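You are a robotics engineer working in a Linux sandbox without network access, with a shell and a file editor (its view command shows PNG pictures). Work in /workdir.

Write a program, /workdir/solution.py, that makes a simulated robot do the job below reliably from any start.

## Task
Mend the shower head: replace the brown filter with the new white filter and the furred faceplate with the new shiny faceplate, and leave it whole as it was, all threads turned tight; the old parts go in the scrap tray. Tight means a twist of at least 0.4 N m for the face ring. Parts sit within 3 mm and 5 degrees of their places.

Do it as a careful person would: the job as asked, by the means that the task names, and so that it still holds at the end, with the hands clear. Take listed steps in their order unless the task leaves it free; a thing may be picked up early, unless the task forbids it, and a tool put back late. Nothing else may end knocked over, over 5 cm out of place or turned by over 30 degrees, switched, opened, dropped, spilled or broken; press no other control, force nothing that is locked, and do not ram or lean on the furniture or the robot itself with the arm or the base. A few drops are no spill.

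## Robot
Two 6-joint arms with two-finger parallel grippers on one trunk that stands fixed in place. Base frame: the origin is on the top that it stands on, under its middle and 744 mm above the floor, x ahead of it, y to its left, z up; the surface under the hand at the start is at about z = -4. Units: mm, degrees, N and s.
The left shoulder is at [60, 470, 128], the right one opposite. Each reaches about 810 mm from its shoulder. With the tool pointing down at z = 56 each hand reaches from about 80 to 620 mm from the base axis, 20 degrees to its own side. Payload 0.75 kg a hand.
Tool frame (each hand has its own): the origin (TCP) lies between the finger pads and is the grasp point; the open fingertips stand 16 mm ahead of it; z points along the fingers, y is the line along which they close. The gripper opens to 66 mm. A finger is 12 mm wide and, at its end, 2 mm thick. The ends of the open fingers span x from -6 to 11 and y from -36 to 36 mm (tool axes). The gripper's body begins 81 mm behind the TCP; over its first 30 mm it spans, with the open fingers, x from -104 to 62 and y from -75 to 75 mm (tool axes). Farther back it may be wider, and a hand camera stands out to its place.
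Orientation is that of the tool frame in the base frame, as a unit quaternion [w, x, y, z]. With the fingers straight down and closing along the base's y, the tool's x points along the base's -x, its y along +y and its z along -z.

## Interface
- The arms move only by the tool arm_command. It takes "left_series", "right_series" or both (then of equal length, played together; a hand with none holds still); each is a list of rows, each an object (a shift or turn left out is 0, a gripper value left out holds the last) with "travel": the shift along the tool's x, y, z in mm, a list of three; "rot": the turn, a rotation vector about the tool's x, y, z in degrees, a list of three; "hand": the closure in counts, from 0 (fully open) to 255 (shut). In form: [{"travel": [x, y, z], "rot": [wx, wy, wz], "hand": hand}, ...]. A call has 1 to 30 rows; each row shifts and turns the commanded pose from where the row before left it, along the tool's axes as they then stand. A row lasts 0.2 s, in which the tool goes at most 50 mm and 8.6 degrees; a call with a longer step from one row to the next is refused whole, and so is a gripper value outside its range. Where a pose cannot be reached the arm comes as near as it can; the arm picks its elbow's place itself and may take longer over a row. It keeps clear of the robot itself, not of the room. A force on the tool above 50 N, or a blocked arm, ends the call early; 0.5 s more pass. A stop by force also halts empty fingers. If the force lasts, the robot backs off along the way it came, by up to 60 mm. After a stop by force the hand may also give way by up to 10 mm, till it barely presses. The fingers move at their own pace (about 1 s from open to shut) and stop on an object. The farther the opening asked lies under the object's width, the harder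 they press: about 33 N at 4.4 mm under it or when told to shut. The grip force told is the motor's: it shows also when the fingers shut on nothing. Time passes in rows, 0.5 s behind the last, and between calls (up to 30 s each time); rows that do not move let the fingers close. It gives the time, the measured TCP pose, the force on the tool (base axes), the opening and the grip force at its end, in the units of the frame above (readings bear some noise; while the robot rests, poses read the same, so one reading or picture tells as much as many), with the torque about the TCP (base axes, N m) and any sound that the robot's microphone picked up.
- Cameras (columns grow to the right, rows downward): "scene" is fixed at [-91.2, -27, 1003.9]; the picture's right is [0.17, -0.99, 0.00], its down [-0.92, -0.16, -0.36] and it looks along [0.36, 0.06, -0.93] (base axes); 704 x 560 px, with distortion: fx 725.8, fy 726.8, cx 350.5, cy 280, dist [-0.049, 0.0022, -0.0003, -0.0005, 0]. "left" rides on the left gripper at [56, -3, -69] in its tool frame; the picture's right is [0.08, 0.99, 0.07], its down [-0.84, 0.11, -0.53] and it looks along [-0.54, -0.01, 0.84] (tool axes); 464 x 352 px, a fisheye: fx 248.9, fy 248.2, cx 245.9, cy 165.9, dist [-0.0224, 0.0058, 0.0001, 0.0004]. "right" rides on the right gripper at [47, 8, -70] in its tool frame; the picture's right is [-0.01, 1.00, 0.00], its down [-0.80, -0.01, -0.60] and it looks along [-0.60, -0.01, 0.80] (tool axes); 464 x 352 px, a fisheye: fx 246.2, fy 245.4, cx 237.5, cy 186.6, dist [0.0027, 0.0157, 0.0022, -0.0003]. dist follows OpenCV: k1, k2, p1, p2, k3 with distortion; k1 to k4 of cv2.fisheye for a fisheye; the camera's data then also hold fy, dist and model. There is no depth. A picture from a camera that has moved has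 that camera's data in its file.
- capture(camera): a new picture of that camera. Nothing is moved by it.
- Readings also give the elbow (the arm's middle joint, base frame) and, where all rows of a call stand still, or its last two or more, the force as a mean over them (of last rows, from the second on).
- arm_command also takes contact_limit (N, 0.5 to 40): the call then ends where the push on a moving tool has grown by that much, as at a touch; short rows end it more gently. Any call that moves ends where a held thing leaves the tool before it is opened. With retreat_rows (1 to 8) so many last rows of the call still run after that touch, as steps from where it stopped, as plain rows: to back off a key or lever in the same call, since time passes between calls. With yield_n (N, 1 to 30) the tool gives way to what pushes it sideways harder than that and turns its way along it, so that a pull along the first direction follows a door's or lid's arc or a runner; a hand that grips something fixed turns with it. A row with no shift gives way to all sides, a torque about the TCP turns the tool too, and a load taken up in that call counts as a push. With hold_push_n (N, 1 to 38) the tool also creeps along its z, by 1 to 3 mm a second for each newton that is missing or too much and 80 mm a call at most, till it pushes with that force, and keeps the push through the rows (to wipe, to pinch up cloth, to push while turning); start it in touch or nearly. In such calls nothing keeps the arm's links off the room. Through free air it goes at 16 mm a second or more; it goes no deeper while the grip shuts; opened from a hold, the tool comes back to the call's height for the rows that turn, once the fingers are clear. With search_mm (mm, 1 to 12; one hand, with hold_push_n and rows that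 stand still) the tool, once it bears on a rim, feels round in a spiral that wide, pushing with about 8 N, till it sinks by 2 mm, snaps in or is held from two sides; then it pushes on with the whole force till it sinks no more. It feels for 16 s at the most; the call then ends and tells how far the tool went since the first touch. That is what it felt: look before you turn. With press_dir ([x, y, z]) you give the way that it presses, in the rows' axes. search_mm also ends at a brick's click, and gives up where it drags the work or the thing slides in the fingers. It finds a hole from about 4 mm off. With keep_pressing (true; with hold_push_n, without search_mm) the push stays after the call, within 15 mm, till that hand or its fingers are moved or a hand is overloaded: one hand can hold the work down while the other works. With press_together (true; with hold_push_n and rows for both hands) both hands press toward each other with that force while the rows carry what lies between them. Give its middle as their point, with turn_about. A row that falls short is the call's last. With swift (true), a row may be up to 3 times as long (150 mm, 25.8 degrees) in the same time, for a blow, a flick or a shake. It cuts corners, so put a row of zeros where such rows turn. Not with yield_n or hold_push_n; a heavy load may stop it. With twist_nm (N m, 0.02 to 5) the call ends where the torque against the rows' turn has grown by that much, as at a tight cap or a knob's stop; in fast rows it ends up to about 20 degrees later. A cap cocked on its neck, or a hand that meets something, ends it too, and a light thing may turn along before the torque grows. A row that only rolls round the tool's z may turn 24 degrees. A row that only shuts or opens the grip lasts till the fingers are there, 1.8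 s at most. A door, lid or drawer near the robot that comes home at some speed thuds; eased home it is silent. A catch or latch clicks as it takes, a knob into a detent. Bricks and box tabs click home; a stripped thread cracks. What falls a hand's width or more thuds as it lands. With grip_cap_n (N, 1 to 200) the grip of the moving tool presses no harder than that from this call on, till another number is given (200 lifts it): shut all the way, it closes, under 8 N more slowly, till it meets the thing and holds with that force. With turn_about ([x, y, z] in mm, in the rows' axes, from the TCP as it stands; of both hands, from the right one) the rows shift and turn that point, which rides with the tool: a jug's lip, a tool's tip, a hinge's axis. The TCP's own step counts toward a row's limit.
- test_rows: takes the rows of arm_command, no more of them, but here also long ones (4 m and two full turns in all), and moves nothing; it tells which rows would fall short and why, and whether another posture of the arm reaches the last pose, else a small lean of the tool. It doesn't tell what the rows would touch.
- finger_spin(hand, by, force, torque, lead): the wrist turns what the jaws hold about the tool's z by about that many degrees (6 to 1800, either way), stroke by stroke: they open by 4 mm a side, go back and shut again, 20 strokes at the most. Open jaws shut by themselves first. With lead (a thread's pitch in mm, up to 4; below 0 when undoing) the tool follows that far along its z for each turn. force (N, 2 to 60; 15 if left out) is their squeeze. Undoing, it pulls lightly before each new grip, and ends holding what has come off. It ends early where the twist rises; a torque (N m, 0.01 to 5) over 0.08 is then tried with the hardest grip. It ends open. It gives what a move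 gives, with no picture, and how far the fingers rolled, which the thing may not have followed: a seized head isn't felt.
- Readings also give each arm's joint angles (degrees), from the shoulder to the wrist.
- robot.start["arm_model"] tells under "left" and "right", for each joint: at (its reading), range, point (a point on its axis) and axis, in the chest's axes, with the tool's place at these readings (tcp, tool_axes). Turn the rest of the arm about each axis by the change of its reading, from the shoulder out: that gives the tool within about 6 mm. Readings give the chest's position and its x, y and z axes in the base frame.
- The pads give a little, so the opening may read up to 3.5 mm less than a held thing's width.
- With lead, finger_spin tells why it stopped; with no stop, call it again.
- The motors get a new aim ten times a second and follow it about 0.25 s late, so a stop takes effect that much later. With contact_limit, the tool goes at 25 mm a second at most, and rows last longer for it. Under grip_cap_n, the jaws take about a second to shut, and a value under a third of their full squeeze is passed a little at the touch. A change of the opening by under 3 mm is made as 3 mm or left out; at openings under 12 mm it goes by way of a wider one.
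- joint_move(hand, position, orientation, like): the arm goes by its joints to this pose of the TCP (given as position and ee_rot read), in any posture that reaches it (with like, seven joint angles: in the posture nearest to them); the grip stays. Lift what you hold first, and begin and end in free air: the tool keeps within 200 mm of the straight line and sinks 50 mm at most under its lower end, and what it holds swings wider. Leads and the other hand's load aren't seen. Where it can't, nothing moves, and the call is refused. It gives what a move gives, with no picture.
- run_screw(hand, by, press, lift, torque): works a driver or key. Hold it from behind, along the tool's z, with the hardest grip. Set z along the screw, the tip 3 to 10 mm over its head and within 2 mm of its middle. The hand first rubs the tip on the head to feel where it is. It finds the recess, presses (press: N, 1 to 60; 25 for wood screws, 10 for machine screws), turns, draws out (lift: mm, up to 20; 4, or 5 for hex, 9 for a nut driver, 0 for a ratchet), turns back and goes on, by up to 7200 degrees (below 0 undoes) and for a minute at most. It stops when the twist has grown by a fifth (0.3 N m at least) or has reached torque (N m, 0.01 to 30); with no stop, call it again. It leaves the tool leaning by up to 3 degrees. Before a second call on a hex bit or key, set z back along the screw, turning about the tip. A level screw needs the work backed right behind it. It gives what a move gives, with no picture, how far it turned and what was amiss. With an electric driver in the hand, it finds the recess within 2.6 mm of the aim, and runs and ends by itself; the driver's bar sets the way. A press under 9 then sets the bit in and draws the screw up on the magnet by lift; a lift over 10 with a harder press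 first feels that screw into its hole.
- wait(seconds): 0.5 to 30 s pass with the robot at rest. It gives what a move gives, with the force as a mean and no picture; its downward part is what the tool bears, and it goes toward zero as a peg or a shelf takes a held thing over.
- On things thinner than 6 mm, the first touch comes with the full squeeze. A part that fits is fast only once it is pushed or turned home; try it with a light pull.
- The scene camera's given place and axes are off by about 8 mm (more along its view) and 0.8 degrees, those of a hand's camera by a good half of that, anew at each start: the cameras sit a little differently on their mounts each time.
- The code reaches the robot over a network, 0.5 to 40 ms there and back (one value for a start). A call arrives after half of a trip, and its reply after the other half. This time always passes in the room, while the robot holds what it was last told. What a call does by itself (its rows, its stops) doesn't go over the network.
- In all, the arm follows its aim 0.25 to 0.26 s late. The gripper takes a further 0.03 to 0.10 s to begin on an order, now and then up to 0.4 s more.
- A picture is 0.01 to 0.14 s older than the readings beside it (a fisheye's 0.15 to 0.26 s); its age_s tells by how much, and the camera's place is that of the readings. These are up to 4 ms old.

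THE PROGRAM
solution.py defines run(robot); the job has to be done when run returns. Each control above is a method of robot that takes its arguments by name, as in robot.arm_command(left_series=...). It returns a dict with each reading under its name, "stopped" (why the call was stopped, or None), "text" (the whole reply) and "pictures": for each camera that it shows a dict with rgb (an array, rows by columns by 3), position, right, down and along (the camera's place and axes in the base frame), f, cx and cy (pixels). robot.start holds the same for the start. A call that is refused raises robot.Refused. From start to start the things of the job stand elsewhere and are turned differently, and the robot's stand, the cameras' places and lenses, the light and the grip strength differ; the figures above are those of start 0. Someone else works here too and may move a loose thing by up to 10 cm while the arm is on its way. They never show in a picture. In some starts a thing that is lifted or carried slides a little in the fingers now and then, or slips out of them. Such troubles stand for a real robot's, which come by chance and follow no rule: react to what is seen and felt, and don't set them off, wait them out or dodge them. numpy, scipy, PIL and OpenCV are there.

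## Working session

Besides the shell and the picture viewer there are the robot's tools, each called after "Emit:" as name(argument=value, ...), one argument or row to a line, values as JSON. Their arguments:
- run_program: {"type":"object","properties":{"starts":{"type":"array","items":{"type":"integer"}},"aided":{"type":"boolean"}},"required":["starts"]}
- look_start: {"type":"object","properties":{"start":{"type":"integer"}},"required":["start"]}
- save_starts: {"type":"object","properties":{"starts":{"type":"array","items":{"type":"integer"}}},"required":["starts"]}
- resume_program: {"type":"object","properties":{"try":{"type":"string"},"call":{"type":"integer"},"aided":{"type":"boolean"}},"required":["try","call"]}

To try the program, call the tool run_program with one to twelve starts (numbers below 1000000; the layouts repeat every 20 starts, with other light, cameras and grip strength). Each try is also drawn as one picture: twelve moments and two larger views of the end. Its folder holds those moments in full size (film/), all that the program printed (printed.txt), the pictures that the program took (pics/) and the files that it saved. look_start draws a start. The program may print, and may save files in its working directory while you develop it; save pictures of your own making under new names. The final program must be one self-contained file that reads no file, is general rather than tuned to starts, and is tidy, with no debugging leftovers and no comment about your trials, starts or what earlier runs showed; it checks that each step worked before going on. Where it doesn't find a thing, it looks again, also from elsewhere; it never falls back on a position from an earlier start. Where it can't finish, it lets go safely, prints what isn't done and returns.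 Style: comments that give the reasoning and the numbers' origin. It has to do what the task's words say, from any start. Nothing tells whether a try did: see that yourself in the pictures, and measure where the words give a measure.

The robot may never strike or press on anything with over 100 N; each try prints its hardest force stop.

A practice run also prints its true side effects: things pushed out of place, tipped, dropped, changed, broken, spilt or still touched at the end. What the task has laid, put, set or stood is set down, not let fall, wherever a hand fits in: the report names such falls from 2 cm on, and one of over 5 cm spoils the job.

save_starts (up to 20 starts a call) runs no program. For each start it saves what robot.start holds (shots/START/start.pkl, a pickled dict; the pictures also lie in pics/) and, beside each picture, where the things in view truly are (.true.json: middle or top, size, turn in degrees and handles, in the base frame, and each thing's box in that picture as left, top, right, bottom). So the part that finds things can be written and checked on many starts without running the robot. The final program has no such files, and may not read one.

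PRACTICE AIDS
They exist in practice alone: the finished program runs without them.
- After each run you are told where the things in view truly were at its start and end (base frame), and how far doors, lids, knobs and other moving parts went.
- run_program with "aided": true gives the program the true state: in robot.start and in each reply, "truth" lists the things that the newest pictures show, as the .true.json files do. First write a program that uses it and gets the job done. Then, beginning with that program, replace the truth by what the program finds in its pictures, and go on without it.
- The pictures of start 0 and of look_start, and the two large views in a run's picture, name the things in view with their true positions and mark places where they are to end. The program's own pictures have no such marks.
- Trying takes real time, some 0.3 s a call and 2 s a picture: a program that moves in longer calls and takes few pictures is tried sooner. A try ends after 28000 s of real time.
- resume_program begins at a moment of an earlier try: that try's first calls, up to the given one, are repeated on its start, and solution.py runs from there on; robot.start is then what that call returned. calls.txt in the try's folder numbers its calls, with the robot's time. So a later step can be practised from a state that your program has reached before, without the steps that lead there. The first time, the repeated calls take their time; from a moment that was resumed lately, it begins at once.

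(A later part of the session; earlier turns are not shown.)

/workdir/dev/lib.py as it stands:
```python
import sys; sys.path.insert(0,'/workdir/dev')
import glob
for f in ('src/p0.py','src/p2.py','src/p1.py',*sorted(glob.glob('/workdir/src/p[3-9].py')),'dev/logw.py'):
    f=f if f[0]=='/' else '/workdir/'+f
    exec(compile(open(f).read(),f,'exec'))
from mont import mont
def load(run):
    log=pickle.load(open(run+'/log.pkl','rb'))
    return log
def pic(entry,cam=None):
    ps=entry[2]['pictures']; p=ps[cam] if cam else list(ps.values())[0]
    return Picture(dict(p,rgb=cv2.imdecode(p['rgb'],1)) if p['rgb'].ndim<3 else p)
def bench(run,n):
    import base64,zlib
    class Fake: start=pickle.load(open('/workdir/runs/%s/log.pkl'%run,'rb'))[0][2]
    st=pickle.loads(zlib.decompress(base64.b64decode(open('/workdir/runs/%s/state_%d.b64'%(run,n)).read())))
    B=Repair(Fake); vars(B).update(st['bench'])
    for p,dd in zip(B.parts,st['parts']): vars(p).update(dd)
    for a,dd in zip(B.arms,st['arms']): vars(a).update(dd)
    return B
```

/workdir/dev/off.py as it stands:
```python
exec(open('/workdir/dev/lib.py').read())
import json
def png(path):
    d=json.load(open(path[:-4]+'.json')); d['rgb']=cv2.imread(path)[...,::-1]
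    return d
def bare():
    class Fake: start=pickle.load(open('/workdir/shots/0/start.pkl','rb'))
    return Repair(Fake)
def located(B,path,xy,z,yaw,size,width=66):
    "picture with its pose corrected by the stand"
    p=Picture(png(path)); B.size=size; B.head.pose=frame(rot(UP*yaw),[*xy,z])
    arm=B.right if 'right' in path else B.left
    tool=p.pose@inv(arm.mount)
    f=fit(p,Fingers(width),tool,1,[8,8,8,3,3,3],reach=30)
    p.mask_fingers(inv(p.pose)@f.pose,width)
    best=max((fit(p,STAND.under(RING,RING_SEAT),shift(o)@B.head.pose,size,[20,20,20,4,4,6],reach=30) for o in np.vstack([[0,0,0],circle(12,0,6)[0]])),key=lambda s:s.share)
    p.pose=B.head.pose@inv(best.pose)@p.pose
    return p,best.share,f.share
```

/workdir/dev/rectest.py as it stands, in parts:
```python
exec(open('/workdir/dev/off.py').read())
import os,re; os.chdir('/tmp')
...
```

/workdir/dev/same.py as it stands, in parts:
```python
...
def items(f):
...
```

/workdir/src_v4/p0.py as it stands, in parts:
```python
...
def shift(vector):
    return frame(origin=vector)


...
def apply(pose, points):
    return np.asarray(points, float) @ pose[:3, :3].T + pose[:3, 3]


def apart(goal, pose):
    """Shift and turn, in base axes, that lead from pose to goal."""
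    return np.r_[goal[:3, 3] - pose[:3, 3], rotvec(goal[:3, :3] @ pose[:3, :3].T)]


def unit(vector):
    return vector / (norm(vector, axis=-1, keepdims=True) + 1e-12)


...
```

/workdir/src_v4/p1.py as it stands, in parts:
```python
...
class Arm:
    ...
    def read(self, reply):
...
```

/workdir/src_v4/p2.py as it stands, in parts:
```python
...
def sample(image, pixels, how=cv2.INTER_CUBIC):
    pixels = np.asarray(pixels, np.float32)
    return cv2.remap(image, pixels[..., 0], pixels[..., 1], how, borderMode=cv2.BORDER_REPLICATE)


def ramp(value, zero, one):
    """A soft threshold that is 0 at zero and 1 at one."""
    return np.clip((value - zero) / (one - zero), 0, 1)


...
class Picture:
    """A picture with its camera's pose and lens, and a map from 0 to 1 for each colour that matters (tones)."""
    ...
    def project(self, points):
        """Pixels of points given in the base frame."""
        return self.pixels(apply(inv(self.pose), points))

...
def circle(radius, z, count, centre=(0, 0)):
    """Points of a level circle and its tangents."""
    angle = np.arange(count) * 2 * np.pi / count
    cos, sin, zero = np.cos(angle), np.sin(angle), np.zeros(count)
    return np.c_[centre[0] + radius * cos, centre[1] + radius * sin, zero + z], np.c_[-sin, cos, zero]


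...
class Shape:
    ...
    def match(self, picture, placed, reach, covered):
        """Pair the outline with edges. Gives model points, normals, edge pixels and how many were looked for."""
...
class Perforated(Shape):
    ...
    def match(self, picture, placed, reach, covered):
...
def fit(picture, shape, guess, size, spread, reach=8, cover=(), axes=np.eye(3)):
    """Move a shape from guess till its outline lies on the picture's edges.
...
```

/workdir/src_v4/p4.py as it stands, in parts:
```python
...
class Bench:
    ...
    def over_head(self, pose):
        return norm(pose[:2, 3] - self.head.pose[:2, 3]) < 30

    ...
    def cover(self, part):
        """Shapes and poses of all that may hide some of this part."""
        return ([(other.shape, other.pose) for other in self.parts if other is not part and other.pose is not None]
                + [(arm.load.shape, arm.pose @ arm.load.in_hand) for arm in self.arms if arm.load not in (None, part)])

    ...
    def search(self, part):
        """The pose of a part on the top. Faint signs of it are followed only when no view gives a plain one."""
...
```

View /workdir/v/m.png

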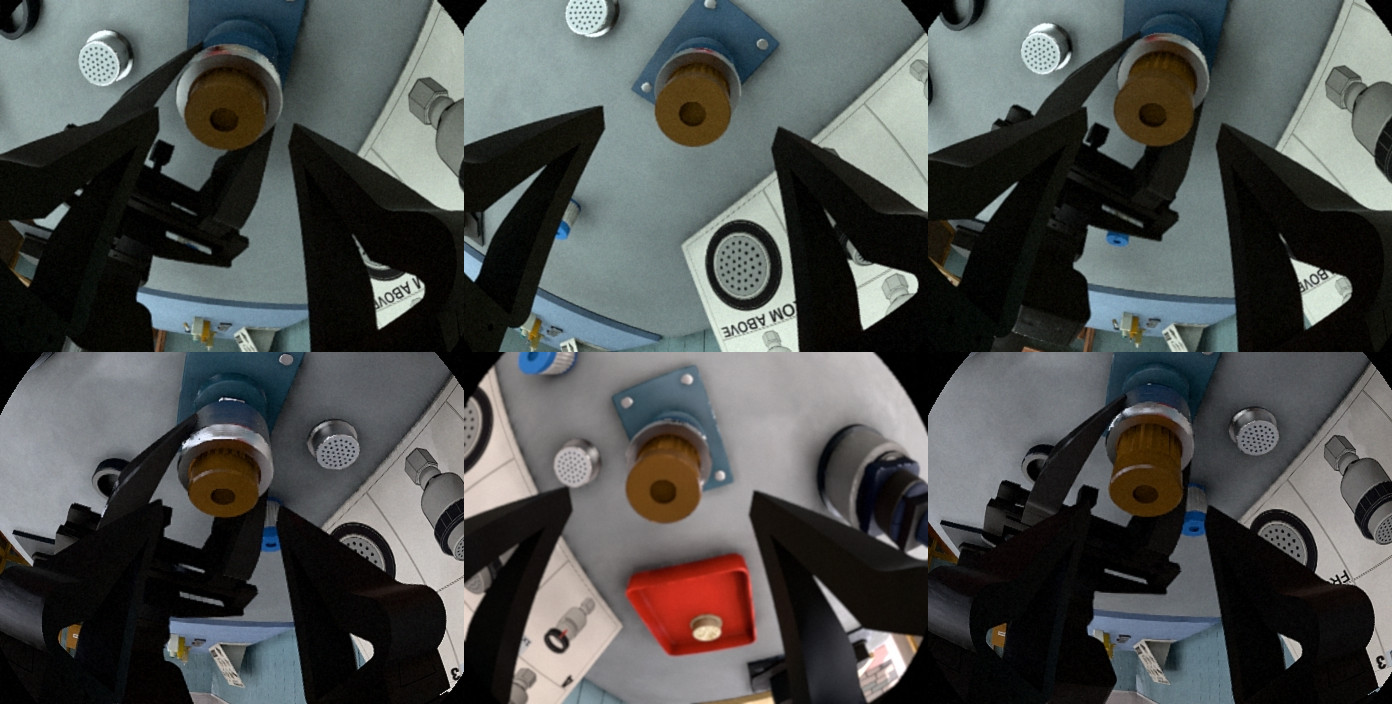

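Emit:
run_program(
  starts=[310,311,312,313,314,315,316,317,318,319],
)

```text
start 310: the program ran to its end; ended at 908 s after 430 calls; force stops 0; side effects: none; picture: runs/067_start310/film.png
truly, at the start (base frame, mm): white filter middle [127.0, -233.0, 23.0], turned -105.0 degrees; shiny faceplate middle [247.0, -295.0, 4.0], turned 64.0 degrees; face ring middle [290.0, -58.0, 92.0], turned -105.0 degrees; furred faceplate middle [290.0, -58.0, 104.0], turned -105.0 degrees; scrap top [264.0, 241.0, -2.0], turned -133.0 degrees; shower head body middle [290.0, -58.0, 48.0], turned -105.0 degrees; leaflet middle [547.0, -30.0, 126.0], turned -103.0 degrees; scrap tray middle [264.0, 241.0, 8.0], turned -133.0 degrees
truly, at the end (base frame, mm): white filter middle [290.0, -58.0, 79.0], turned -122.0 degrees; shiny faceplate middle [290.0, -58.0, 104.0], turned 78.0 degrees; face ring middle [290.0, -58.0, 92.0], turned -118.0 degrees; brown filter middle [242.0, 215.0, 27.0], turned -69.0 degrees; furred faceplate middle [288.0, 266.0, 8.0], turned -163.0 degrees; scrap top [264.0, 240.0, -2.0], turned -133.0 degrees; scrap tray middle [264.0, 240.0, 8.0], turned -133.0 degrees; shower head body middle [290.0, -58.0, 48.0], turned -108.0 degrees
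The white filter sits 1.4 mm from its place.
The face ring took a twist of 0.75 N m.
The shower head is mended.

start 311: the program ran to its end; ended at 921 s after 441 calls; force stops 0; side effects: none; picture: runs/067_start311/film.png
truly, at the start (base frame, mm): white filter middle [251.0, -251.0, 24.0], turned 67.0 degrees; shiny faceplate middle [263.0, -40.0, 7.0], turned -115.0 degrees; face ring middle [263.0, 88.0, 89.0], turned -76.0 degrees; furred faceplate middle [263.0, 88.0, 100.0], turned -76.0 degrees; scrap top [245.0, 333.0, 1.0], turned -90.0 degrees; shower head body middle [263.0, 88.0, 48.0], turned -76.0 degrees; leaflet middle [503.0, 33.0, 140.0], turned -63.0 degrees; scrap tray middle [245.0, 333.0, 10.0], turned -90.0 degrees
truly, at the end (base frame, mm): shiny faceplate middle [263.0, 89.0, 100.0], turned -116.0 degrees; face ring middle [263.0, 88.0, 89.0], turned -22.0 degrees; brown filter middle [246.0, 298.0, 28.0], turned -33.0 degrees; furred faceplate middle [247.0, 364.0, 11.0], turned -101.0 degrees; scrap top [248.0, 331.0, 1.0], turned -90.0 degrees; scrap tray middle [248.0, 331.0, 10.0], turned -90.0 degrees; shower head body middle [263.0, 88.0, 48.0], turned -79.0 degrees; leaflet middle [503.0, 33.0, 140.0], turned -63.0 degrees
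The white filter sits 1.0 mm from its place.
The face ring took a twist of 0.74 N m.
The shower head is mended.

start 312: the program ran to its end; ended at 943 s after 461 calls; force stops 0; side effects: none; picture: runs/067_start312/film.png
truly, at the start (base frame, mm): white filter middle [277.0, -127.0, 16.0], turned -29.0 degrees; shiny faceplate middle [238.0, -248.0, 0.0], turned -174.0 degrees; face ring middle [275.0, -17.0, 78.0], turned -88.0 degrees; furred faceplate middle [275.0, -17.0, 89.0], turned -88.0 degrees; scrap top [212.0, 156.0, -6.0], turned -42.0 degrees; shower head body middle [275.0, -17.0, 39.0], turned -88.0 degrees; leaflet middle [503.0, -134.0, 122.0], turned -94.0 degrees; scrap tray middle [212.0, 156.0, 4.0], turned -42.0 degrees
truly, at the end (base frame, mm): white filter middle [275.0, -17.0, 67.0], turned -27.0 degrees; shiny faceplate middle [275.0, -17.0, 89.0], turned -161.0 degrees; face ring middle [275.0, -17.0, 78.0], turned 3.0 degrees; brown filter middle [234.0, 130.0, 20.0], turned -27.0 degrees; furred faceplate middle [189.0, 174.0, 4.0], turned -65.0 degrees; scrap top [213.0, 154.0, -6.0], turned -42.0 degrees; scrap tray middle [213.0, 154.0, 4.0], turned -42.0 degrees; leaflet middle [503.0, -134.0, 122.0], turned -94.0 degrees; shower head body middle [275.0, -17.0, 39.0], turned -91.0 degrees
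The white filter sits 0.9 mm from its place.
The face ring took a twist of 0.76 N m.
The shower head is mended.

start 313: the program ran to its end; ended at 1027 s after 465 calls; force stops 0; side effects: none; picture: runs/067_start313/film.png
truly, at the start (base frame, mm): white filter middle [177.0, -134.0, 22.0], turned 147.0 degrees; shiny faceplate middle [72.0, -279.0, 5.0], turned -172.0 degrees; face ring middle [179.0, 3.0, 86.0], turned -97.0 degrees; furred faceplate middle [179.0, 3.0, 97.0], turned -97.0 degrees; scrap top [77.0, 185.0, 0.0], turned -71.0 degrees; leaflet middle [470.0, 53.0, 121.0], turned -88.0 degrees; shower head body middle [179.0, 3.0, 45.0], turned -97.0 degrees; scrap tray middle [77.0, 185.0, 10.0], turned -71.0 degrees
truly, at the end (base frame, mm): shiny faceplate middle [179.0, 3.0, 97.0], turned 172.0 degrees; face ring middle [179.0, 3.0, 86.0], turned 30.0 degrees; brown filter middle [88.0, 149.0, 26.0], turned -103.0 degrees; furred faceplate middle [65.0, 216.0, 10.0], turned -86.0 degrees; scrap top [77.0, 185.0, 0.0], turned -71.0 degrees; scrap tray middle [77.0, 185.0, 10.0], turned -71.0 degrees; leaflet middle [470.0, 53.0, 121.0], turned -88.0 degrees
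The white filter sits 1.0 mm from its place.
The face ring took a twist of 0.78 N m.
The shower head is mended.

start 314: the program ran to its end; ended at 855 s after 400 calls; force stops 0; side effects: none; picture: runs/067_start314/film.png
truly, at the start (base frame, mm): white filter middle [235.0, -75.0, 17.0], turned -116.0 degrees; shiny faceplate middle [138.0, -203.0, 1.0], turned -162.0 degrees; face ring middle [231.0, 33.0, 78.0], turned -87.0 degrees; furred faceplate middle [231.0, 33.0, 88.0], turned -87.0 degrees; scrap top [154.0, 280.0, -4.0], turned -56.0 degrees; leaflet middle [425.0, -16.0, 115.0], turned -94.0 degrees; shower head body middle [231.0, 33.0, 39.0], turned -87.0 degrees; scrap tray middle [154.0, 280.0, 6.0], turned -56.0 degrees
truly, at the end (base frame, mm): shiny faceplate middle [230.0, 33.0, 88.0], turned -170.0 degrees; face ring middle [231.0, 33.0, 78.0], turned 148.0 degrees; brown filter middle [173.0, 247.0, 21.0], turned -41.0 degrees; furred faceplate middle [132.0, 310.0, 5.0], turned -76.0 degrees; scrap top [154.0, 280.0, -4.0], turned -56.0 degrees; scrap tray middle [154.0, 280.0, 6.0], turned -56.0 degrees; shower head body middle [231.0, 33.0, 39.0], turned -90.0 degrees; leaflet middle [425.0, -16.0, 115.0], turned -94.0 degrees
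The white filter sits 0.5 mm from its place.
The face ring took a twist of 0.77 N m.
The shower head is mended.

start 315: the program ran to its end; ended at 931 s after 436 calls; force stops 0; side effects: none; picture: runs/067_start315/film.png
truly, at the start (base frame, mm): white filter middle [329.0, -243.0, 24.0], turned 2.0 degrees; shiny faceplate middle [343.0, -151.0, 6.0], turned 89.0 degrees; face ring middle [323.0, -27.0, 90.0], turned -79.0 degrees; furred faceplate middle [323.0, -27.0, 101.0], turned -79.0 degrees; scrap top [162.0, 143.0, 0.0], turned -56.0 degrees; shower head body middle [323.0, -27.0, 48.0], turned -79.0 degrees; leaflet middle [541.0, -31.0, 128.0], turned -86.0 degrees; scrap tray middle [162.0, 143.0, 11.0], turned -56.0 degrees
truly, at the end (base frame, mm): shiny faceplate middle [323.0, -27.0, 101.0], turned 133.0 degrees; face ring middle [323.0, -27.0, 90.0], turned 158.0 degrees; brown filter middle [182.0, 114.0, 28.0], turned -76.0 degrees; furred faceplate middle [143.0, 169.0, 10.0], turned -68.0 degrees; scrap top [162.0, 143.0, 0.0], turned -56.0 degrees; scrap tray middle [162.0, 143.0, 11.0], turned -56.0 degrees; shower head body middle [323.0, -27.0, 48.0], turned -82.0 degrees
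The white filter sits 0.7 mm from its place.
The face ring took a twist of 0.72 N m.
The shower head is mended.

start 316: the program ran to its end; ended at 1009 s after 469 calls; force stops 0; side effects: none; picture: runs/067_start316/film.png
truly, at the start (base frame, mm): white filter middle [299.0, -221.0, 21.0], turned -175.0 degrees; shiny faceplate middle [155.0, -79.0, 3.0], turned 84.0 degrees; face ring middle [302.0, -25.0, 90.0], turned -97.0 degrees; furred faceplate middle [302.0, -25.0, 102.0], turned -97.0 degrees; scrap top [179.0, 240.0, -3.0], turned -113.0 degrees; shower head body middle [302.0, -25.0, 46.0], turned -97.0 degrees; leaflet middle [548.0, 8.0, 132.0], turned -92.0 degrees; scrap tray middle [179.0, 240.0, 7.0], turned -113.0 degrees
truly, at the end (base frame, mm): white filter middle [302.0, -25.0, 77.0], turned -163.0 degrees; shiny faceplate middle [303.0, -25.0, 102.0], turned 62.0 degrees; face ring middle [302.0, -25.0, 90.0], turned 12.0 degrees; brown filter middle [166.0, 207.0, 25.0], turned -79.0 degrees; furred faceplate middle [194.0, 272.0, 7.0], turned -123.0 degrees; scrap top [180.0, 240.0, -3.0], turned -113.0 degrees; scrap tray middle [180.0, 240.0, 7.0], turned -113.0 degrees; shower head body middle [302.0, -25.0, 46.0], turned -100.0 degrees
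The white filter sits 2.0 mm from its place.
The face ring took a twist of 0.83 N m.
The shower head is mended.

start 317: the program ran to its end; ended at 994 s after 502 calls; force stops 0; side effects: none; picture: runs/067_start317/film.png
truly, at the start (base frame, mm): white filter middle [219.0, -38.0, 21.0], turned -130.0 degrees; shiny faceplate middle [221.0, -259.0, 5.0], turned 69.0 degrees; face ring middle [298.0, 6.0, 83.0], turned -79.0 degrees; furred faceplate middle [298.0, 6.0, 93.0], turned -79.0 degrees; scrap top [147.0, 144.0, 0.0], turned -92.0 degrees; shower head body middle [298.0, 6.0, 44.0], turned -79.0 degrees; scrap tray middle [147.0, 144.0, 9.0], turned -92.0 degrees; leaflet middle [513.0, 190.0, 139.0], turned -82.0 degrees
truly, at the end (base frame, mm): shiny faceplate middle [298.0, 6.0, 93.0], turned 75.0 degrees; face ring middle [298.0, 6.0, 83.0], turned 133.0 degrees; brown filter middle [146.0, 108.0, 25.0], turned -86.0 degrees; furred faceplate middle [149.0, 179.0, 9.0], turned -86.0 degrees; scrap top [147.0, 144.0, 0.0], turned -92.0 degrees; leaflet middle [513.0, 190.0, 139.0], turned -82.0 degrees; scrap tray middle [147.0, 144.0, 9.0], turned -92.0 degrees; shower head body middle [298.0, 6.0, 44.0], turned -82.0 degrees
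Could not scrap the brown filter: the right arm fell short of its way
The white filter sits 1.2 mm from its place.
The face ring took a twist of 0.73 N m.
The shower head is mended.

start 318: the program ran to its end; ended at 690 s after 295 calls; force stops 0; side effects: none; picture: runs/067_start318/film.png
truly, at the start (base frame, mm): white filter middle [193.0, -168.0, 20.0], turned -144.0 degrees; shiny faceplate middle [59.0, -245.0, 4.0], turned 86.0 degrees; face ring middle [208.0, -48.0, 81.0], turned -94.0 degrees; furred faceplate middle [208.0, -48.0, 92.0], turned -94.0 degrees; scrap top [205.0, 128.0, -2.0], turned -142.0 degrees; shower head body middle [208.0, -48.0, 42.0], turned -94.0 degrees; leaflet middle [490.0, 44.0, 133.0], turned -92.0 degrees; scrap tray middle [205.0, 128.0, 9.0], turned -142.0 degrees
truly, at the end (base frame, mm): white filter middle [193.0, -168.0, 20.0], turned -144.0 degrees; shiny faceplate middle [59.0, -245.0, 4.0], turned 86.0 degrees; face ring middle [96.0, -118.0, 2.0], turned -42.0 degrees; brown filter middle [208.0, -48.0, 70.0], turned -91.0 degrees; furred faceplate middle [238.0, 150.0, 8.0], turned -138.0 degrees; scrap top [205.0, 127.0, -2.0], turned -142.0 degrees; scrap tray middle [205.0, 127.0, 9.0], turned -142.0 degrees; shower head body middle [208.0, -48.0, 42.0], turned -91.0 degrees; leaflet middle [490.0, 44.0, 133.0], turned -92.0 degrees
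Could not scrap the brown filter: the brown filter is not where it was
Could not scrap the brown filter: the brown filter is not where it was
Could not scrap the brown filter: the brown filter is not where it was
Could not scrap the brown filter: the brown filter is not where it was
Could not scrap the brown filter: the brown filter is not where it was
Not done: scrap the brown filter; fit the white filter; fit the shiny faceplate; screw the face ring tight; take the hands away

start 319: the program ran to its end; ended at 956 s after 457 calls; force stops 0; side effects: none; picture: runs/067_start319/film.png
truly, at the start (base frame, mm): white filter middle [263.0, -98.0, 22.0], turned -30.0 degrees; shiny faceplate middle [198.0, -131.0, 5.0], turned 50.0 degrees; face ring middle [333.0, 4.0, 87.0], turned -84.0 degrees; furred faceplate middle [333.0, 4.0, 98.0], turned -84.0 degrees; scrap top [273.0, 177.0, -2.0], turned -81.0 degrees; shower head body middle [333.0, 4.0, 45.0], turned -84.0 degrees; scrap tray middle [273.0, 177.0, 8.0], turned -81.0 degrees; leaflet middle [634.0, -5.0, 131.0], turned -84.0 degrees
truly, at the end (base frame, mm): shiny faceplate middle [333.0, 4.0, 98.0], turned 38.0 degrees; face ring middle [333.0, 4.0, 87.0], turned -83.0 degrees; brown filter middle [276.0, 144.0, 25.0], turned -81.0 degrees; furred faceplate middle [267.0, 204.0, 8.0], turned -108.0 degrees; scrap top [275.0, 174.0, -2.0], turned -81.0 degrees; scrap tray middle [275.0, 174.0, 8.0], turned -81.0 degrees; shower head body middle [333.0, 4.0, 45.0], turned -87.0 degrees
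The white filter sits 1.1 mm from its place.
The face ring took a twist of 0.79 N m.
The shower head is mended.
```

```bash
cd /workdir; ls runs/067_start318/pics | grep png | tr '\n' ' '; echo; ls runs/067_start317/pics | grep png | tr '\n' ' '; echo; grep -n wait runs/067_start317/calls.txt
```

```text
000_left.png 000_right.png 000_scene.png 006_left.png 007_right.png 008_scene.png 010_right.png 013_right.png 015_right.png 017_right.png 020_right.png 024_right.png 026_right.png 030_right.png 033_right.png 037_right.png 042_left.png 044_left.png 047_left.png 049_left.png 053_left.png 056_left.png 060_left.png 063_left.png 067_left.png 070_scene.png 071_scene.png 072_scene.png 074_left.png 077_scene.png 080_right.png 084_scene.png 087_right.png 093_right.png 095_right.png 097_right.png 111_right.png 126_right.png 134_right.png 142_right.png 150_right.png 156_right.png 158_right.png 166_right.png 172_left.png 174_left.png 176_left.png 184_left.png 185_left.png 187_left.png 188_left.png 196_left.png 202_right.png 213_left.png 229_right.png 232_right.png 242_left.png 244_left.png 246_left.png 262_right.png 266_right.png 274_left.png 289_right.png 293_right.png 301_left.png 316_right.png 320_right.png 328_left.png 
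000_left.png 000_right.png 000_scene.png 006_left.png 007_right.png 008_scene.png 011_left.png 013_left.png 015_left.png 018_left.png 020_left.png 024_left.png 027_left.png 031_left.png 033_left.png 037_left.png 041_right.png 044_right.png 046_right.png 049_right.png 053_right.png 055_right.png 059_right.png 062_right.png 066_right.png 068_scene.png 069_scene.png 070_scene.png 072_left.png 075_scene.png 078_right.png 082_scene.png 085_right.png 092_left.png 094_left.png 096_left.png 110_left.png 129_left.png 139_left.png 144_left.png 147_left.png 155_left.png 160_left.png 162_left.png 164_left.png 179_left.png 180_left.png 183_left.png 184_left.png 192_left.png 199_right.png 209_left.png 211_left.png 213_left.png 238_left.png 239_left.png 241_left.png 242_left.png 251_left.png 273_left.png 275_left.png 277_left.png 288_left.png 289_left.png 291_left.png 292_left.png 300_left.png 305_left.png 308_scene.png 311_right.png 315_right.png 317_right.png 319_right.png 328_right.png 330_right.png 332_right.png 354_right.png 357_left.png 378_left.png 380_left.png 382_scene.png 385_right.png 389_right.png 391_right.png 393_right.png 401_right.png 404_right.png 406_right.png 422_right.png 426_left.png 429_left.png 431_left.png 433_left.png 445_left.png 447_left.png 449_left.png 463_left.png 478_left.png 494_left.png 518_left.png 549_left.png 
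221:221 446.6 s wait
223:223 448.9 s wait
```

View /workdir/runs/067_start318/film.png

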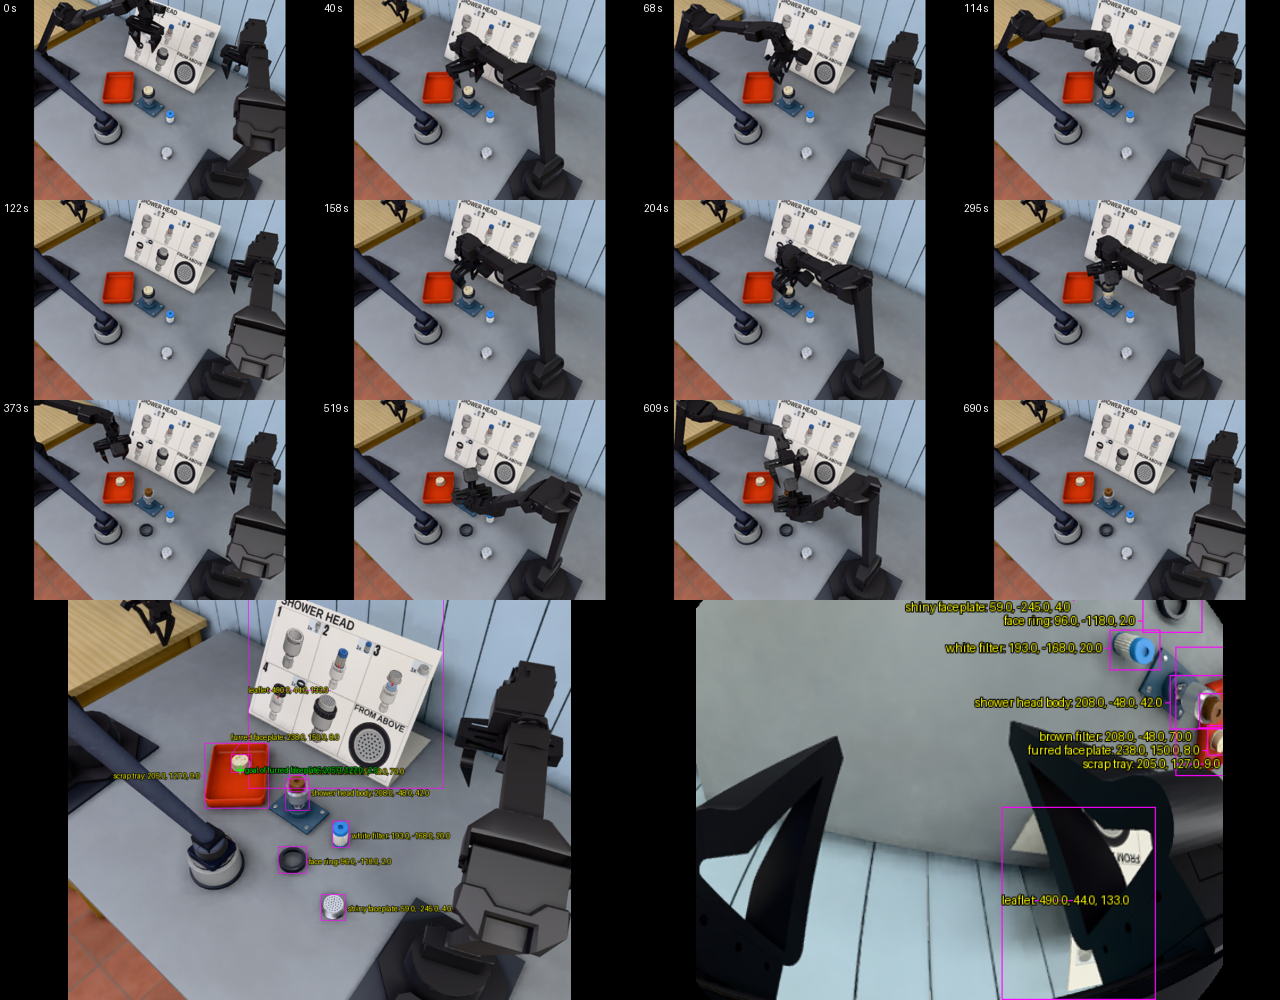

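```bash
cd /workdir && python3 -c "
import cv2,numpy as np
fs=['213_left','242_left','244_left','246_left','274_left','229_right']
a=[cv2.imread('runs/067_start318/pics/%s.png'%f) for f in fs]
cv2.imwrite('v/m.png',np.vstack([np.hstack(a[:3]),np.hstack(a[3:])]))
"
```

```text
(no output)
```

View /workdir/v/m.png

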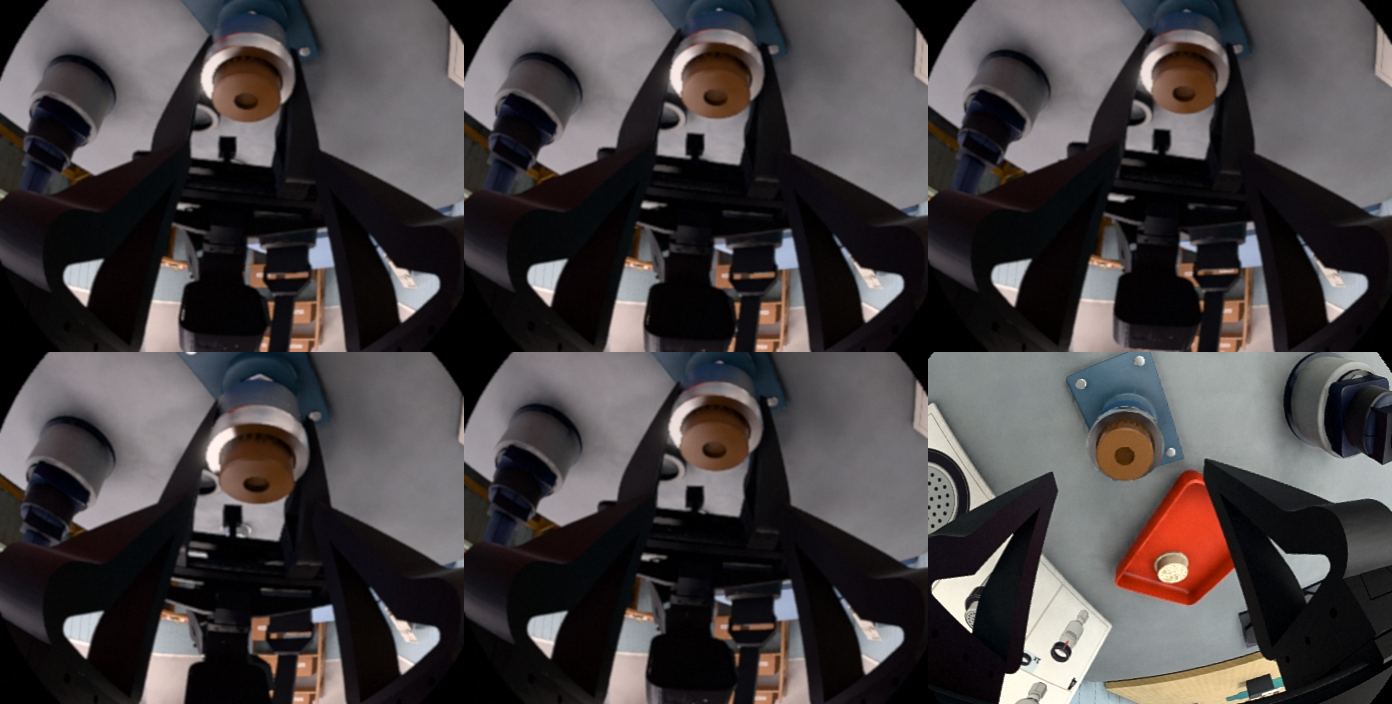

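```bash
cd /workdir && cat > /tmp/t.py <<'EOF'
exec(open('/workdir/dev/off.py').read())
rows=[]
for f,pts in (('213_left',[(228,100),(262,100),(246,116),(246,70),(222,80),(270,80),(246,50)]),('246_left',[(238,128),(275,130),(255,145),(255,100)]),('229_right',[(180,100),(212,100),(197,120),(197,75)])):
    p=Picture(png('/workdir/runs/067_start318/pics/%s.png'%f))
    for c,r in pts:
        R,G,B=p.colour[r-1:r+2,c-1:c+2].mean((0,1)); print(f,(c,r),np.round([R,G,B],2),'gb %.2f'%((G-B)/(G+B+.2)),'red %.2f'%((R-G)/(R+G+.2)),'rb %.2f'%((R-B)/(R+B+.2)))
    rows.append(np.vstack([np.clip(p.colour[...,::-1]*128,0,255),np.repeat(p.tones['brown'][...,None]*255,3,2)]))
cv2.imwrite('/workdir/v/m.png',np.hstack(rows).astype(np.uint8))
EOF
python3 /tmp/t.py
```

```text
213_left (228, 100) [1.12 0.84 0.67] gb 0.10 red 0.13 rb 0.23
213_left (262, 100) [0.76 0.43 0.18] gb 0.31 red 0.24 rb 0.51
213_left (246, 116) [0.93 0.6  0.38] gb 0.18 red 0.19 rb 0.36
213_left (246, 70) [0.57 0.3  0.1 ] gb 0.33 red 0.26 rb 0.54
213_left (222, 80) [0.97 0.7  0.56] gb 0.09 red 0.14 rb 0.24
213_left (270, 80) [0.58 0.32 0.13] gb 0.29 red 0.23 rb 0.49
213_left (246, 50) [0.46 0.24 0.08] gb 0.32 red 0.24 rb 0.52
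246_left (238, 128) [0.96 0.72 0.59] gb 0.09 red 0.13 rb 0.21
246_left (275, 130) [0.72 0.41 0.16] gb 0.33 red 0.23 rb 0.52
246_left (255, 145) [0.78 0.49 0.28] gb 0.22 red 0.19 rb 0.40
246_left (255, 100) [0.56 0.29 0.1 ] gb 0.33 red 0.25 rb 0.53
229_right (180, 100) [1.   0.62 0.31] gb 0.28 red 0.21 rb 0.46
229_right (212, 100) [1.02 0.63 0.34] gb 0.25 red 0.21 rb 0.44
229_right (197, 120) [0.98 0.6  0.3 ] gb 0.27 red 0.21 rb 0.46
229_right (197, 75) [0.88 0.58 0.37] gb 0.18 red 0.18 rb 0.35
```

View /workdir/v/m.png

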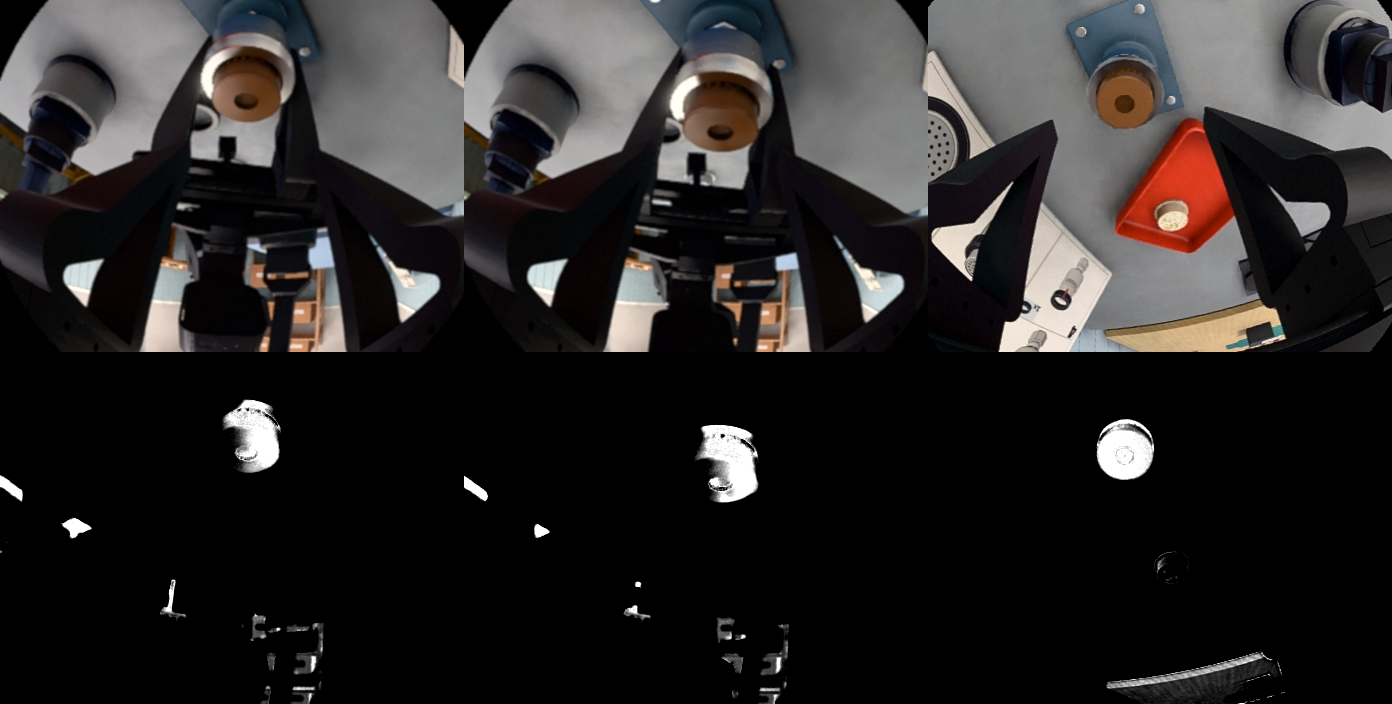

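```bash
cd /workdir && cat dev/fits.py; python3 - <<'EOF'
import glob,re,collections,numpy as np
S=collections.defaultdict(list)
for f in sorted(glob.glob('runs/0[3456]*/log.txt')):
    step=''
    for l in open(f):
        m=re.match(r'\d+ STEP (.*)',l)
        if m: step=m.group(1)
        m=re.match(r'(\d+) see (\w+ \w+) ([\d.]+) (\d+)',l)
        if m: S[step,m.group(2)].append((float(m.group(3)),f.split('/')[1],m.group(1)))
        m=re.match(r'(\d+) unseen (\w+ \w+) ([\d.]+)',l)
        if m: S[step,'UN '+m.group(2)].append((float(m.group(3)),f.split('/')[1],m.group(1)))
for k,v in sorted(S.items()):
    v.sort(); a=np.array([x[0] for x in v]); print(k,len(v),np.percentile(a,[0,1,5,25,50]).round(2), v[-6:] if 'UN' in k[1] else v[:3])
EOF
```

```text
import cv2,glob,sys
sys.path.insert(0,'/workdir/dev'); from mont import mont
ns=[int(n) for n in sys.argv[4].split(',')]
fs=[f for f in sorted(glob.glob('/workdir/runs/%s*/fit_*'%sys.argv[3])) if int(f.split('fit_')[1][:4]) in ns]
mont(fs,'/workdir/v/a.png',int(sys.argv[1]),float(sys.argv[2]))
('', 'UN brown filter') 1 [0.4 0.4 0.4 0.4 0.4] [(0.4, '041_start17', '6')]
('', 'UN face ring') 6 [0.05 0.05 0.05 0.06 0.07] [(0.05, '049_start114', '6'), (0.05, '050_start114', '48'), (0.07, '046_start114', '6'), (0.07, '048_start114', '6'), (0.07, '050_start114', '6'), (0.22, '050_start114', '43')]
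('', 'UN shiny faceplate') 4 [0.27 0.27 0.27 0.28 0.29] [(0.27, '048_start114', '58'), (0.28, '046_start114', '40'), (0.3, '050_start114', '137'), (0.49, '046_start114', '150')]
('', 'UN white filter') 7 [0. 0. 0. 0. 0.] [(0.0, '048_start114', '16'), (0.0, '048_start114', '37'), (0.0, '049_start114', '16'), (0.0, '050_start114', '16'), (0.51, '048_start114', '46'), (0.52, '048_start114', '25')]
('', 'brown filter') 3 [0.86 0.86 0.86 0.88 0.9 ] [(0.86, '041_start17', '19'), (0.9, '041_start17', '21'), (0.9, '041_start17', '23')]
('', 'face ring') 276 [0.43 0.5  0.54 0.6  0.63] [(0.43, '036_start17', '619'), (0.47, '036_start17', '301'), (0.49, '036_start17', '726')]
('', 'shiny faceplate') 30 [0.49 0.5  0.55 0.67 0.75] [(0.49, '050_start114', '150'), (0.52, '050_start114', '148'), (0.59, '046_start114', '73')]
('', 'white filter') 12 [0.73 0.73 0.74 0.78 0.8 ] [(0.73, '050_start114', '92'), (0.75, '050_start114', '79'), (0.77, '050_start114', '90')]
('fit the shiny faceplate', 'UN shiny faceplate') 44 [0. 0. 0. 0. 0.] [(0.14, '040_start103', '290'), (0.14, '042_start102', '264'), (0.14, '043_start114', '261'), (0.15, '042_start102', '285'), (0.16, '042_start114', '254'), (0.2, '040_start106', '287')]
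('fit the shiny faceplate', 'shiny faceplate') 410 [1. 1. 1. 1. 1.] [(1.0, '030_start12', '266'), (1.0, '030_start12', '269'), (1.0, '030_start12', '271')]
('fit the white filter', 'UN white filter') 114 [0. 0. 0. 0. 0.] [(0.28, '038_start17', '425'), (0.41, '038_start10', '342'), (0.44, '038_start10', '404'), (0.46, '038_start10', '524'), (0.48, '038_start10', '352'), (0.48, '038_start10', '464')]
('fit the white filter', 'white filter') 492 [0.57 0.63 0.71 0.79 0.86] [(0.57, '040_start111', '237'), (0.61, '040_start109', '253'), (0.62, '038_start10', '290')]
('scrap the brown filter', 'UN brown filter') 17 [0.   0.   0.   0.39 0.41] [(0.5, '042_start101', '164'), (0.5, '042_start105', '179'), (0.55, '065_start205', '185'), (0.57, '030_start15', '182'), (0.57, '040_start103', '168'), (0.57, '058_start205', '175')]
('scrap the brown filter', 'brown filter') 377 [0.52 0.57 0.62 0.76 0.85] [(0.52, '042_start118', '169'), (0.52, '065_start112', '178'), (0.54, '051_start2', '143')]
('scrap the brown filter', 'white filter') 4 [0.74 0.74 0.76 0.85 0.89] [(0.74, '052_start8', '254'), (0.89, '052_start8', '256'), (0.89, '052_start8', '267')]
('scrap the furred faceplate', 'UN furred faceplate') 26 [0.   0.   0.   0.   0.12] [(0.22, '051_start4', '204'), (0.46, '030_start17', '263'), (0.46, '051_start4', '163'), (0.49, '030_start17', '277'), (0.5, '051_start4', '176'), (0.79, '051_start4', '188')]
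('scrap the furred faceplate', 'furred faceplate') 370 [0.51 0.54 0.84 0.92 0.97] [(0.51, '051_start4', '202'), (0.53, '030_start17', '259'), (0.53, '030_start17', '261')]
('screw the face ring tight', 'UN face ring') 76 [0.   0.   0.   0.07 0.16] [(0.37, '051_start0', '579'), (0.38, '030_start18', '398'), (0.38, '051_start0', '432'), (0.39, '030_start18', '482'), (0.4, '051_start0', '876'), (0.4, '051_start0', '890')]
('screw the face ring tight', 'face ring') 767 [0.41 0.42 0.48 0.68 0.74] [(0.41, '030_start18', '537'), (0.41, '030_start18', '662'), (0.41, '040_start104', '388')]
('take the face ring off', 'UN face ring') 2 [0.06 0.06 0.06 0.07 0.08] [(0.06, '030_start16', '141'), (0.11, '030_start17', '149')]
('take the face ring off', 'face ring') 540 [0.57 0.63 0.68 0.78 0.84] [(0.57, '030_start15', '148'), (0.58, '058_start205', '64'), (0.61, '064_start202', '123')]
```

```bash
cd /workdir && cat > dev/tonetest.py <<'EOF'
exec(open('/workdir/dev/off.py').read())
import os,re; os.chdir('/tmp')
from multiprocessing import Pool
def KEEP(*a): pass
def DRAW(*a): pass
def variants(p):
    R,G,B=np.moveaxis(p.colour,2,0); sat=(R-B)/(R+B+.2); hue=(G-B)/(np.abs(R-B)+0.02); reddish=(R-G)/(R+G+.2)
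    return [p.tones['brown'],
            ramp(sat,0.08,0.3)*ramp(reddish,0.35,0.25),
            ramp(sat,0.08,0.3)*ramp(hue,0.15,0.3),
            ramp(sat,0.1,0.3)*ramp(hue,0.2,0.35),
            ramp((G-B)/(G+B+.2),0.03,0.25)*ramp(reddish,0.35,0.25),
            ramp(sat,0.1,0.4)*ramp(hue,0.15,0.35)]
def job(d):
    run=d.split('/')[-1]; t=open(d+'/log.txt').read()
    m=re.search(r'(\d+) STEP scrap the brown',t)
    if not m or 'calib' not in t: return []
    B=bench(run,int(m.group(1))); log=load(d); out=[]; part=B.old_filter
    for a in B.arms: a.load=None
    for n,tag,pose,blind,placed,size,share in pickle.load(open(d+'/fits.pkl','rb')):
        if 'brown' not in tag or log[n][0]!='capture' or placed is None: continue
        p=pic(log[n]); p.pose=pose; p.blind=cv2.imdecode(blind,0)
        face=p.project(apply(placed,circle(12,54.3,24)[0]*size)); c=np.median(sample(p.colour,face[None])[0],0)
        kind='side' if log[n][1]['camera']=='right' else 'head' if B.over_head(placed) else 'tray' if placed[2,3]<B.table+10 else 'held'
        res=[]
        for v in variants(p):
            p.tones['brown']=v
            s=fit(p,part.shape,shift([1.5,-1.5,0])@placed,size,(8,8,0.7,0.3,0.3,0.1),13,B.cover(part)); res.append([s.share,*apart(s.pose,placed)[:3]@np.c_[unit(pose[:3,0]*[1,1,0]),unit(pose[:3,2]*[1,1,0])]])
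        out.append((run,n,kind,c,np.array(res)))
    return out
with Pool(2) as P: out=sum(P.map(job,[d for d in sorted(glob.glob('/workdir/runs/0[456]*')) if os.path.exists(d+'/fits.pkl') and not d.split('/')[-1].startswith(('051','052','053'))]),[])
pickle.dump(out,open('/tmp/tone.pkl','wb'))
for kind in ('side','head','held','tray'):
    o=[x for x in out if x[2]==kind]; r=np.array([x[4] for x in o]); c=np.array([x[3] for x in o]); R,G,B=c.T
    print(kind,len(o),'hue',np.percentile((G-B)/(R-B+.02),[0,5,50,95,100]),'sat',np.percentile((R-B)/(R+B+.2),[0,5,50,100]),'reddish',np.percentile((R-G)/(R+G+.2),[0,5,50,95,100]))
    for i in range(r.shape[1]): print('  ',i,np.percentile(r[:,i,0],[0,2,5,25,50]),r[:,i,1:].mean(0),r[:,i,1:].std(0))
EOF
time OMP_NUM_THREADS=1 OPENBLAS_NUM_THREADS=1 timeout 560 python3 dev/tonetest.py
```

```text
side 36 hue [0.36 0.4  0.47 0.58 0.58] sat [0.1  0.34 0.5  0.68] reddish [0.05 0.15 0.19 0.23 0.25]
   0 [0.   0.3  0.43 0.56 0.62] [-0.16  0.28] [0.46 0.55]
   1 [0.   0.37 0.55 0.69 0.8 ] [-0.26 -0.62] [0.56 1.19]
   2 [0.   0.37 0.55 0.65 0.81] [-0.25 -0.65] [0.53 1.14]
   3 [0.   0.37 0.54 0.63 0.79] [-0.24 -0.54] [0.49 1.05]
   4 [0.   0.3  0.53 0.64 0.78] [-0.27 -0.58] [0.52 1.12]
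   5 [0.   0.3  0.53 0.7  0.78] [-0.24 -0.45] [0.49 1.07]
head 105 hue [0.37 0.4  0.5  0.55 0.58] sat [0.28 0.38 0.51 0.66] reddish [0.15 0.16 0.19 0.23 0.24]
   0 [0.57 0.57 0.61 0.72 0.79] [-0.19 -0.22] [0.83 1.53]
   1 [0.57 0.57 0.61 0.71 0.76] [-0.13 -0.18] [0.83 1.52]
   2 [0.57 0.61 0.61 0.71 0.76] [-0.13 -0.2 ] [0.82 1.52]
   3 [0.57 0.57 0.61 0.72 0.76] [-0.13 -0.22] [0.82 1.52]
   4 [0.29 0.57 0.61 0.75 0.79] [-0.17 -0.25] [0.74 1.51]
   5 [0.54 0.61 0.65 0.72 0.79] [-0.17 -0.23] [0.82 1.51]
held 70 hue [0.4  0.42 0.49 0.56 0.58] sat [0.37 0.39 0.51 0.71] reddish [0.16 0.17 0.2  0.24 0.25]
   0 [0.79 0.83 0.85 0.9  0.93] [0.   0.01] [0.01 0.03]
   1 [0.77 0.79 0.84 0.91 0.93] [-0.01 -0.14] [0.02 0.15]
   2 [0.87 0.87 0.88 0.92 0.94] [ 0.04 -0.64] [0.08 0.27]
   3 [0.87 0.89 0.9  0.92 0.94] [ 0.04 -0.48] [0.07 0.23]
   4 [0.77 0.83 0.85 0.9  0.94] [ 0.   -0.07] [0.01 0.08]
   5 [0.85 0.86 0.87 0.92 0.94] [ 0.04 -0.5 ] [0.07 0.25]
tray 42 hue [0.39 0.42 0.48 0.55 0.58] sat [0.4  0.4  0.48 0.67] reddish [0.14 0.16 0.21 0.23 0.24]
   0 [0.8  0.81 0.83 0.88 0.92] [-0.01  0.06] [0.03 0.15]
   1 [0.82 0.83 0.83 0.89 0.92] [-0.01  0.03] [0.03 0.19]
   2 [0.78 0.78 0.8  0.91 0.97] [ 0.04 -0.58] [0.09 0.24]
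   3 [0.86 0.9  0.91 0.94 0.97] [ 0.05 -0.41] [0.08 0.21]
   4 [0.8  0.83 0.85 0.89 0.93] [-0.02  0.05] [0.03 0.16]
   5 [0.85 0.86 0.89 0.94 0.97] [ 0.03 -0.47] [0.08 0.23]
real	0m28.372s
user	0m50.954s
sys	0m0.998s
```

```bash
cd /workdir && python3 - <<'EOF'
import pickle,numpy as np,cv2
np.set_printoptions(precision=2,suppress=True)
o=[x for x in pickle.load(open('/tmp/tone.pkl','rb')) if x[2]=='head']
o.sort(key=lambda x:x[4][5,0]); ims=[]
for x in o[:9]:
    print(x[0],x[1],x[4][0],x[4][5]); im=cv2.imread('runs/%s/fit_%04d_brown_filter.jpg'%x[:2])
    if im is None: im=cv2.imread('runs/%s/fit_%04d_no_brown_filter.jpg'%x[:2])
    g=np.argwhere((im[...,1]>200)&(im[...,2]<90)&(im[...,0]<90)); r,c=np.median(g,0).astype(int); r=max(r-30,110)
    ims.append(cv2.resize(im[r-110:r+110,c-110:c+110],None,fx=2,fy=2,interpolation=cv2.INTER_CUBIC))
cv2.imwrite('v/m.png',np.vstack([np.hstack(ims[i:i+3]) for i in (0,3,6)]))
EOF
```

```text
042_start102 164 [ 0.61 -3.63 -5.31] [ 0.54 -3.51 -5.09]
042_start117 158 [ 0.57 -0.44 -5.74] [ 0.57 -0.36 -5.76]
042_start102 166 [ 0.61 -1.81 -7.39] [ 0.61 -1.8  -7.6 ]
040_start102 164 [0.65 0.07 0.22] [ 0.64  0.22 -0.05]
042_start117 156 [ 0.64 -0.21 -0.23] [ 0.64 -0.08 -0.14]
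047_start12 174 [0.61 0.2  0.15] [0.64 0.18 0.01]
047_start3 172 [0.76 0.07 0.13] [0.66 0.09 0.16]
058_start205 188 [0.72 0.   0.11] [0.66 0.02 0.08]
065_start108 191 [ 0.69 -0.04 -0.09] [ 0.66 -0.17 -0.43]
```

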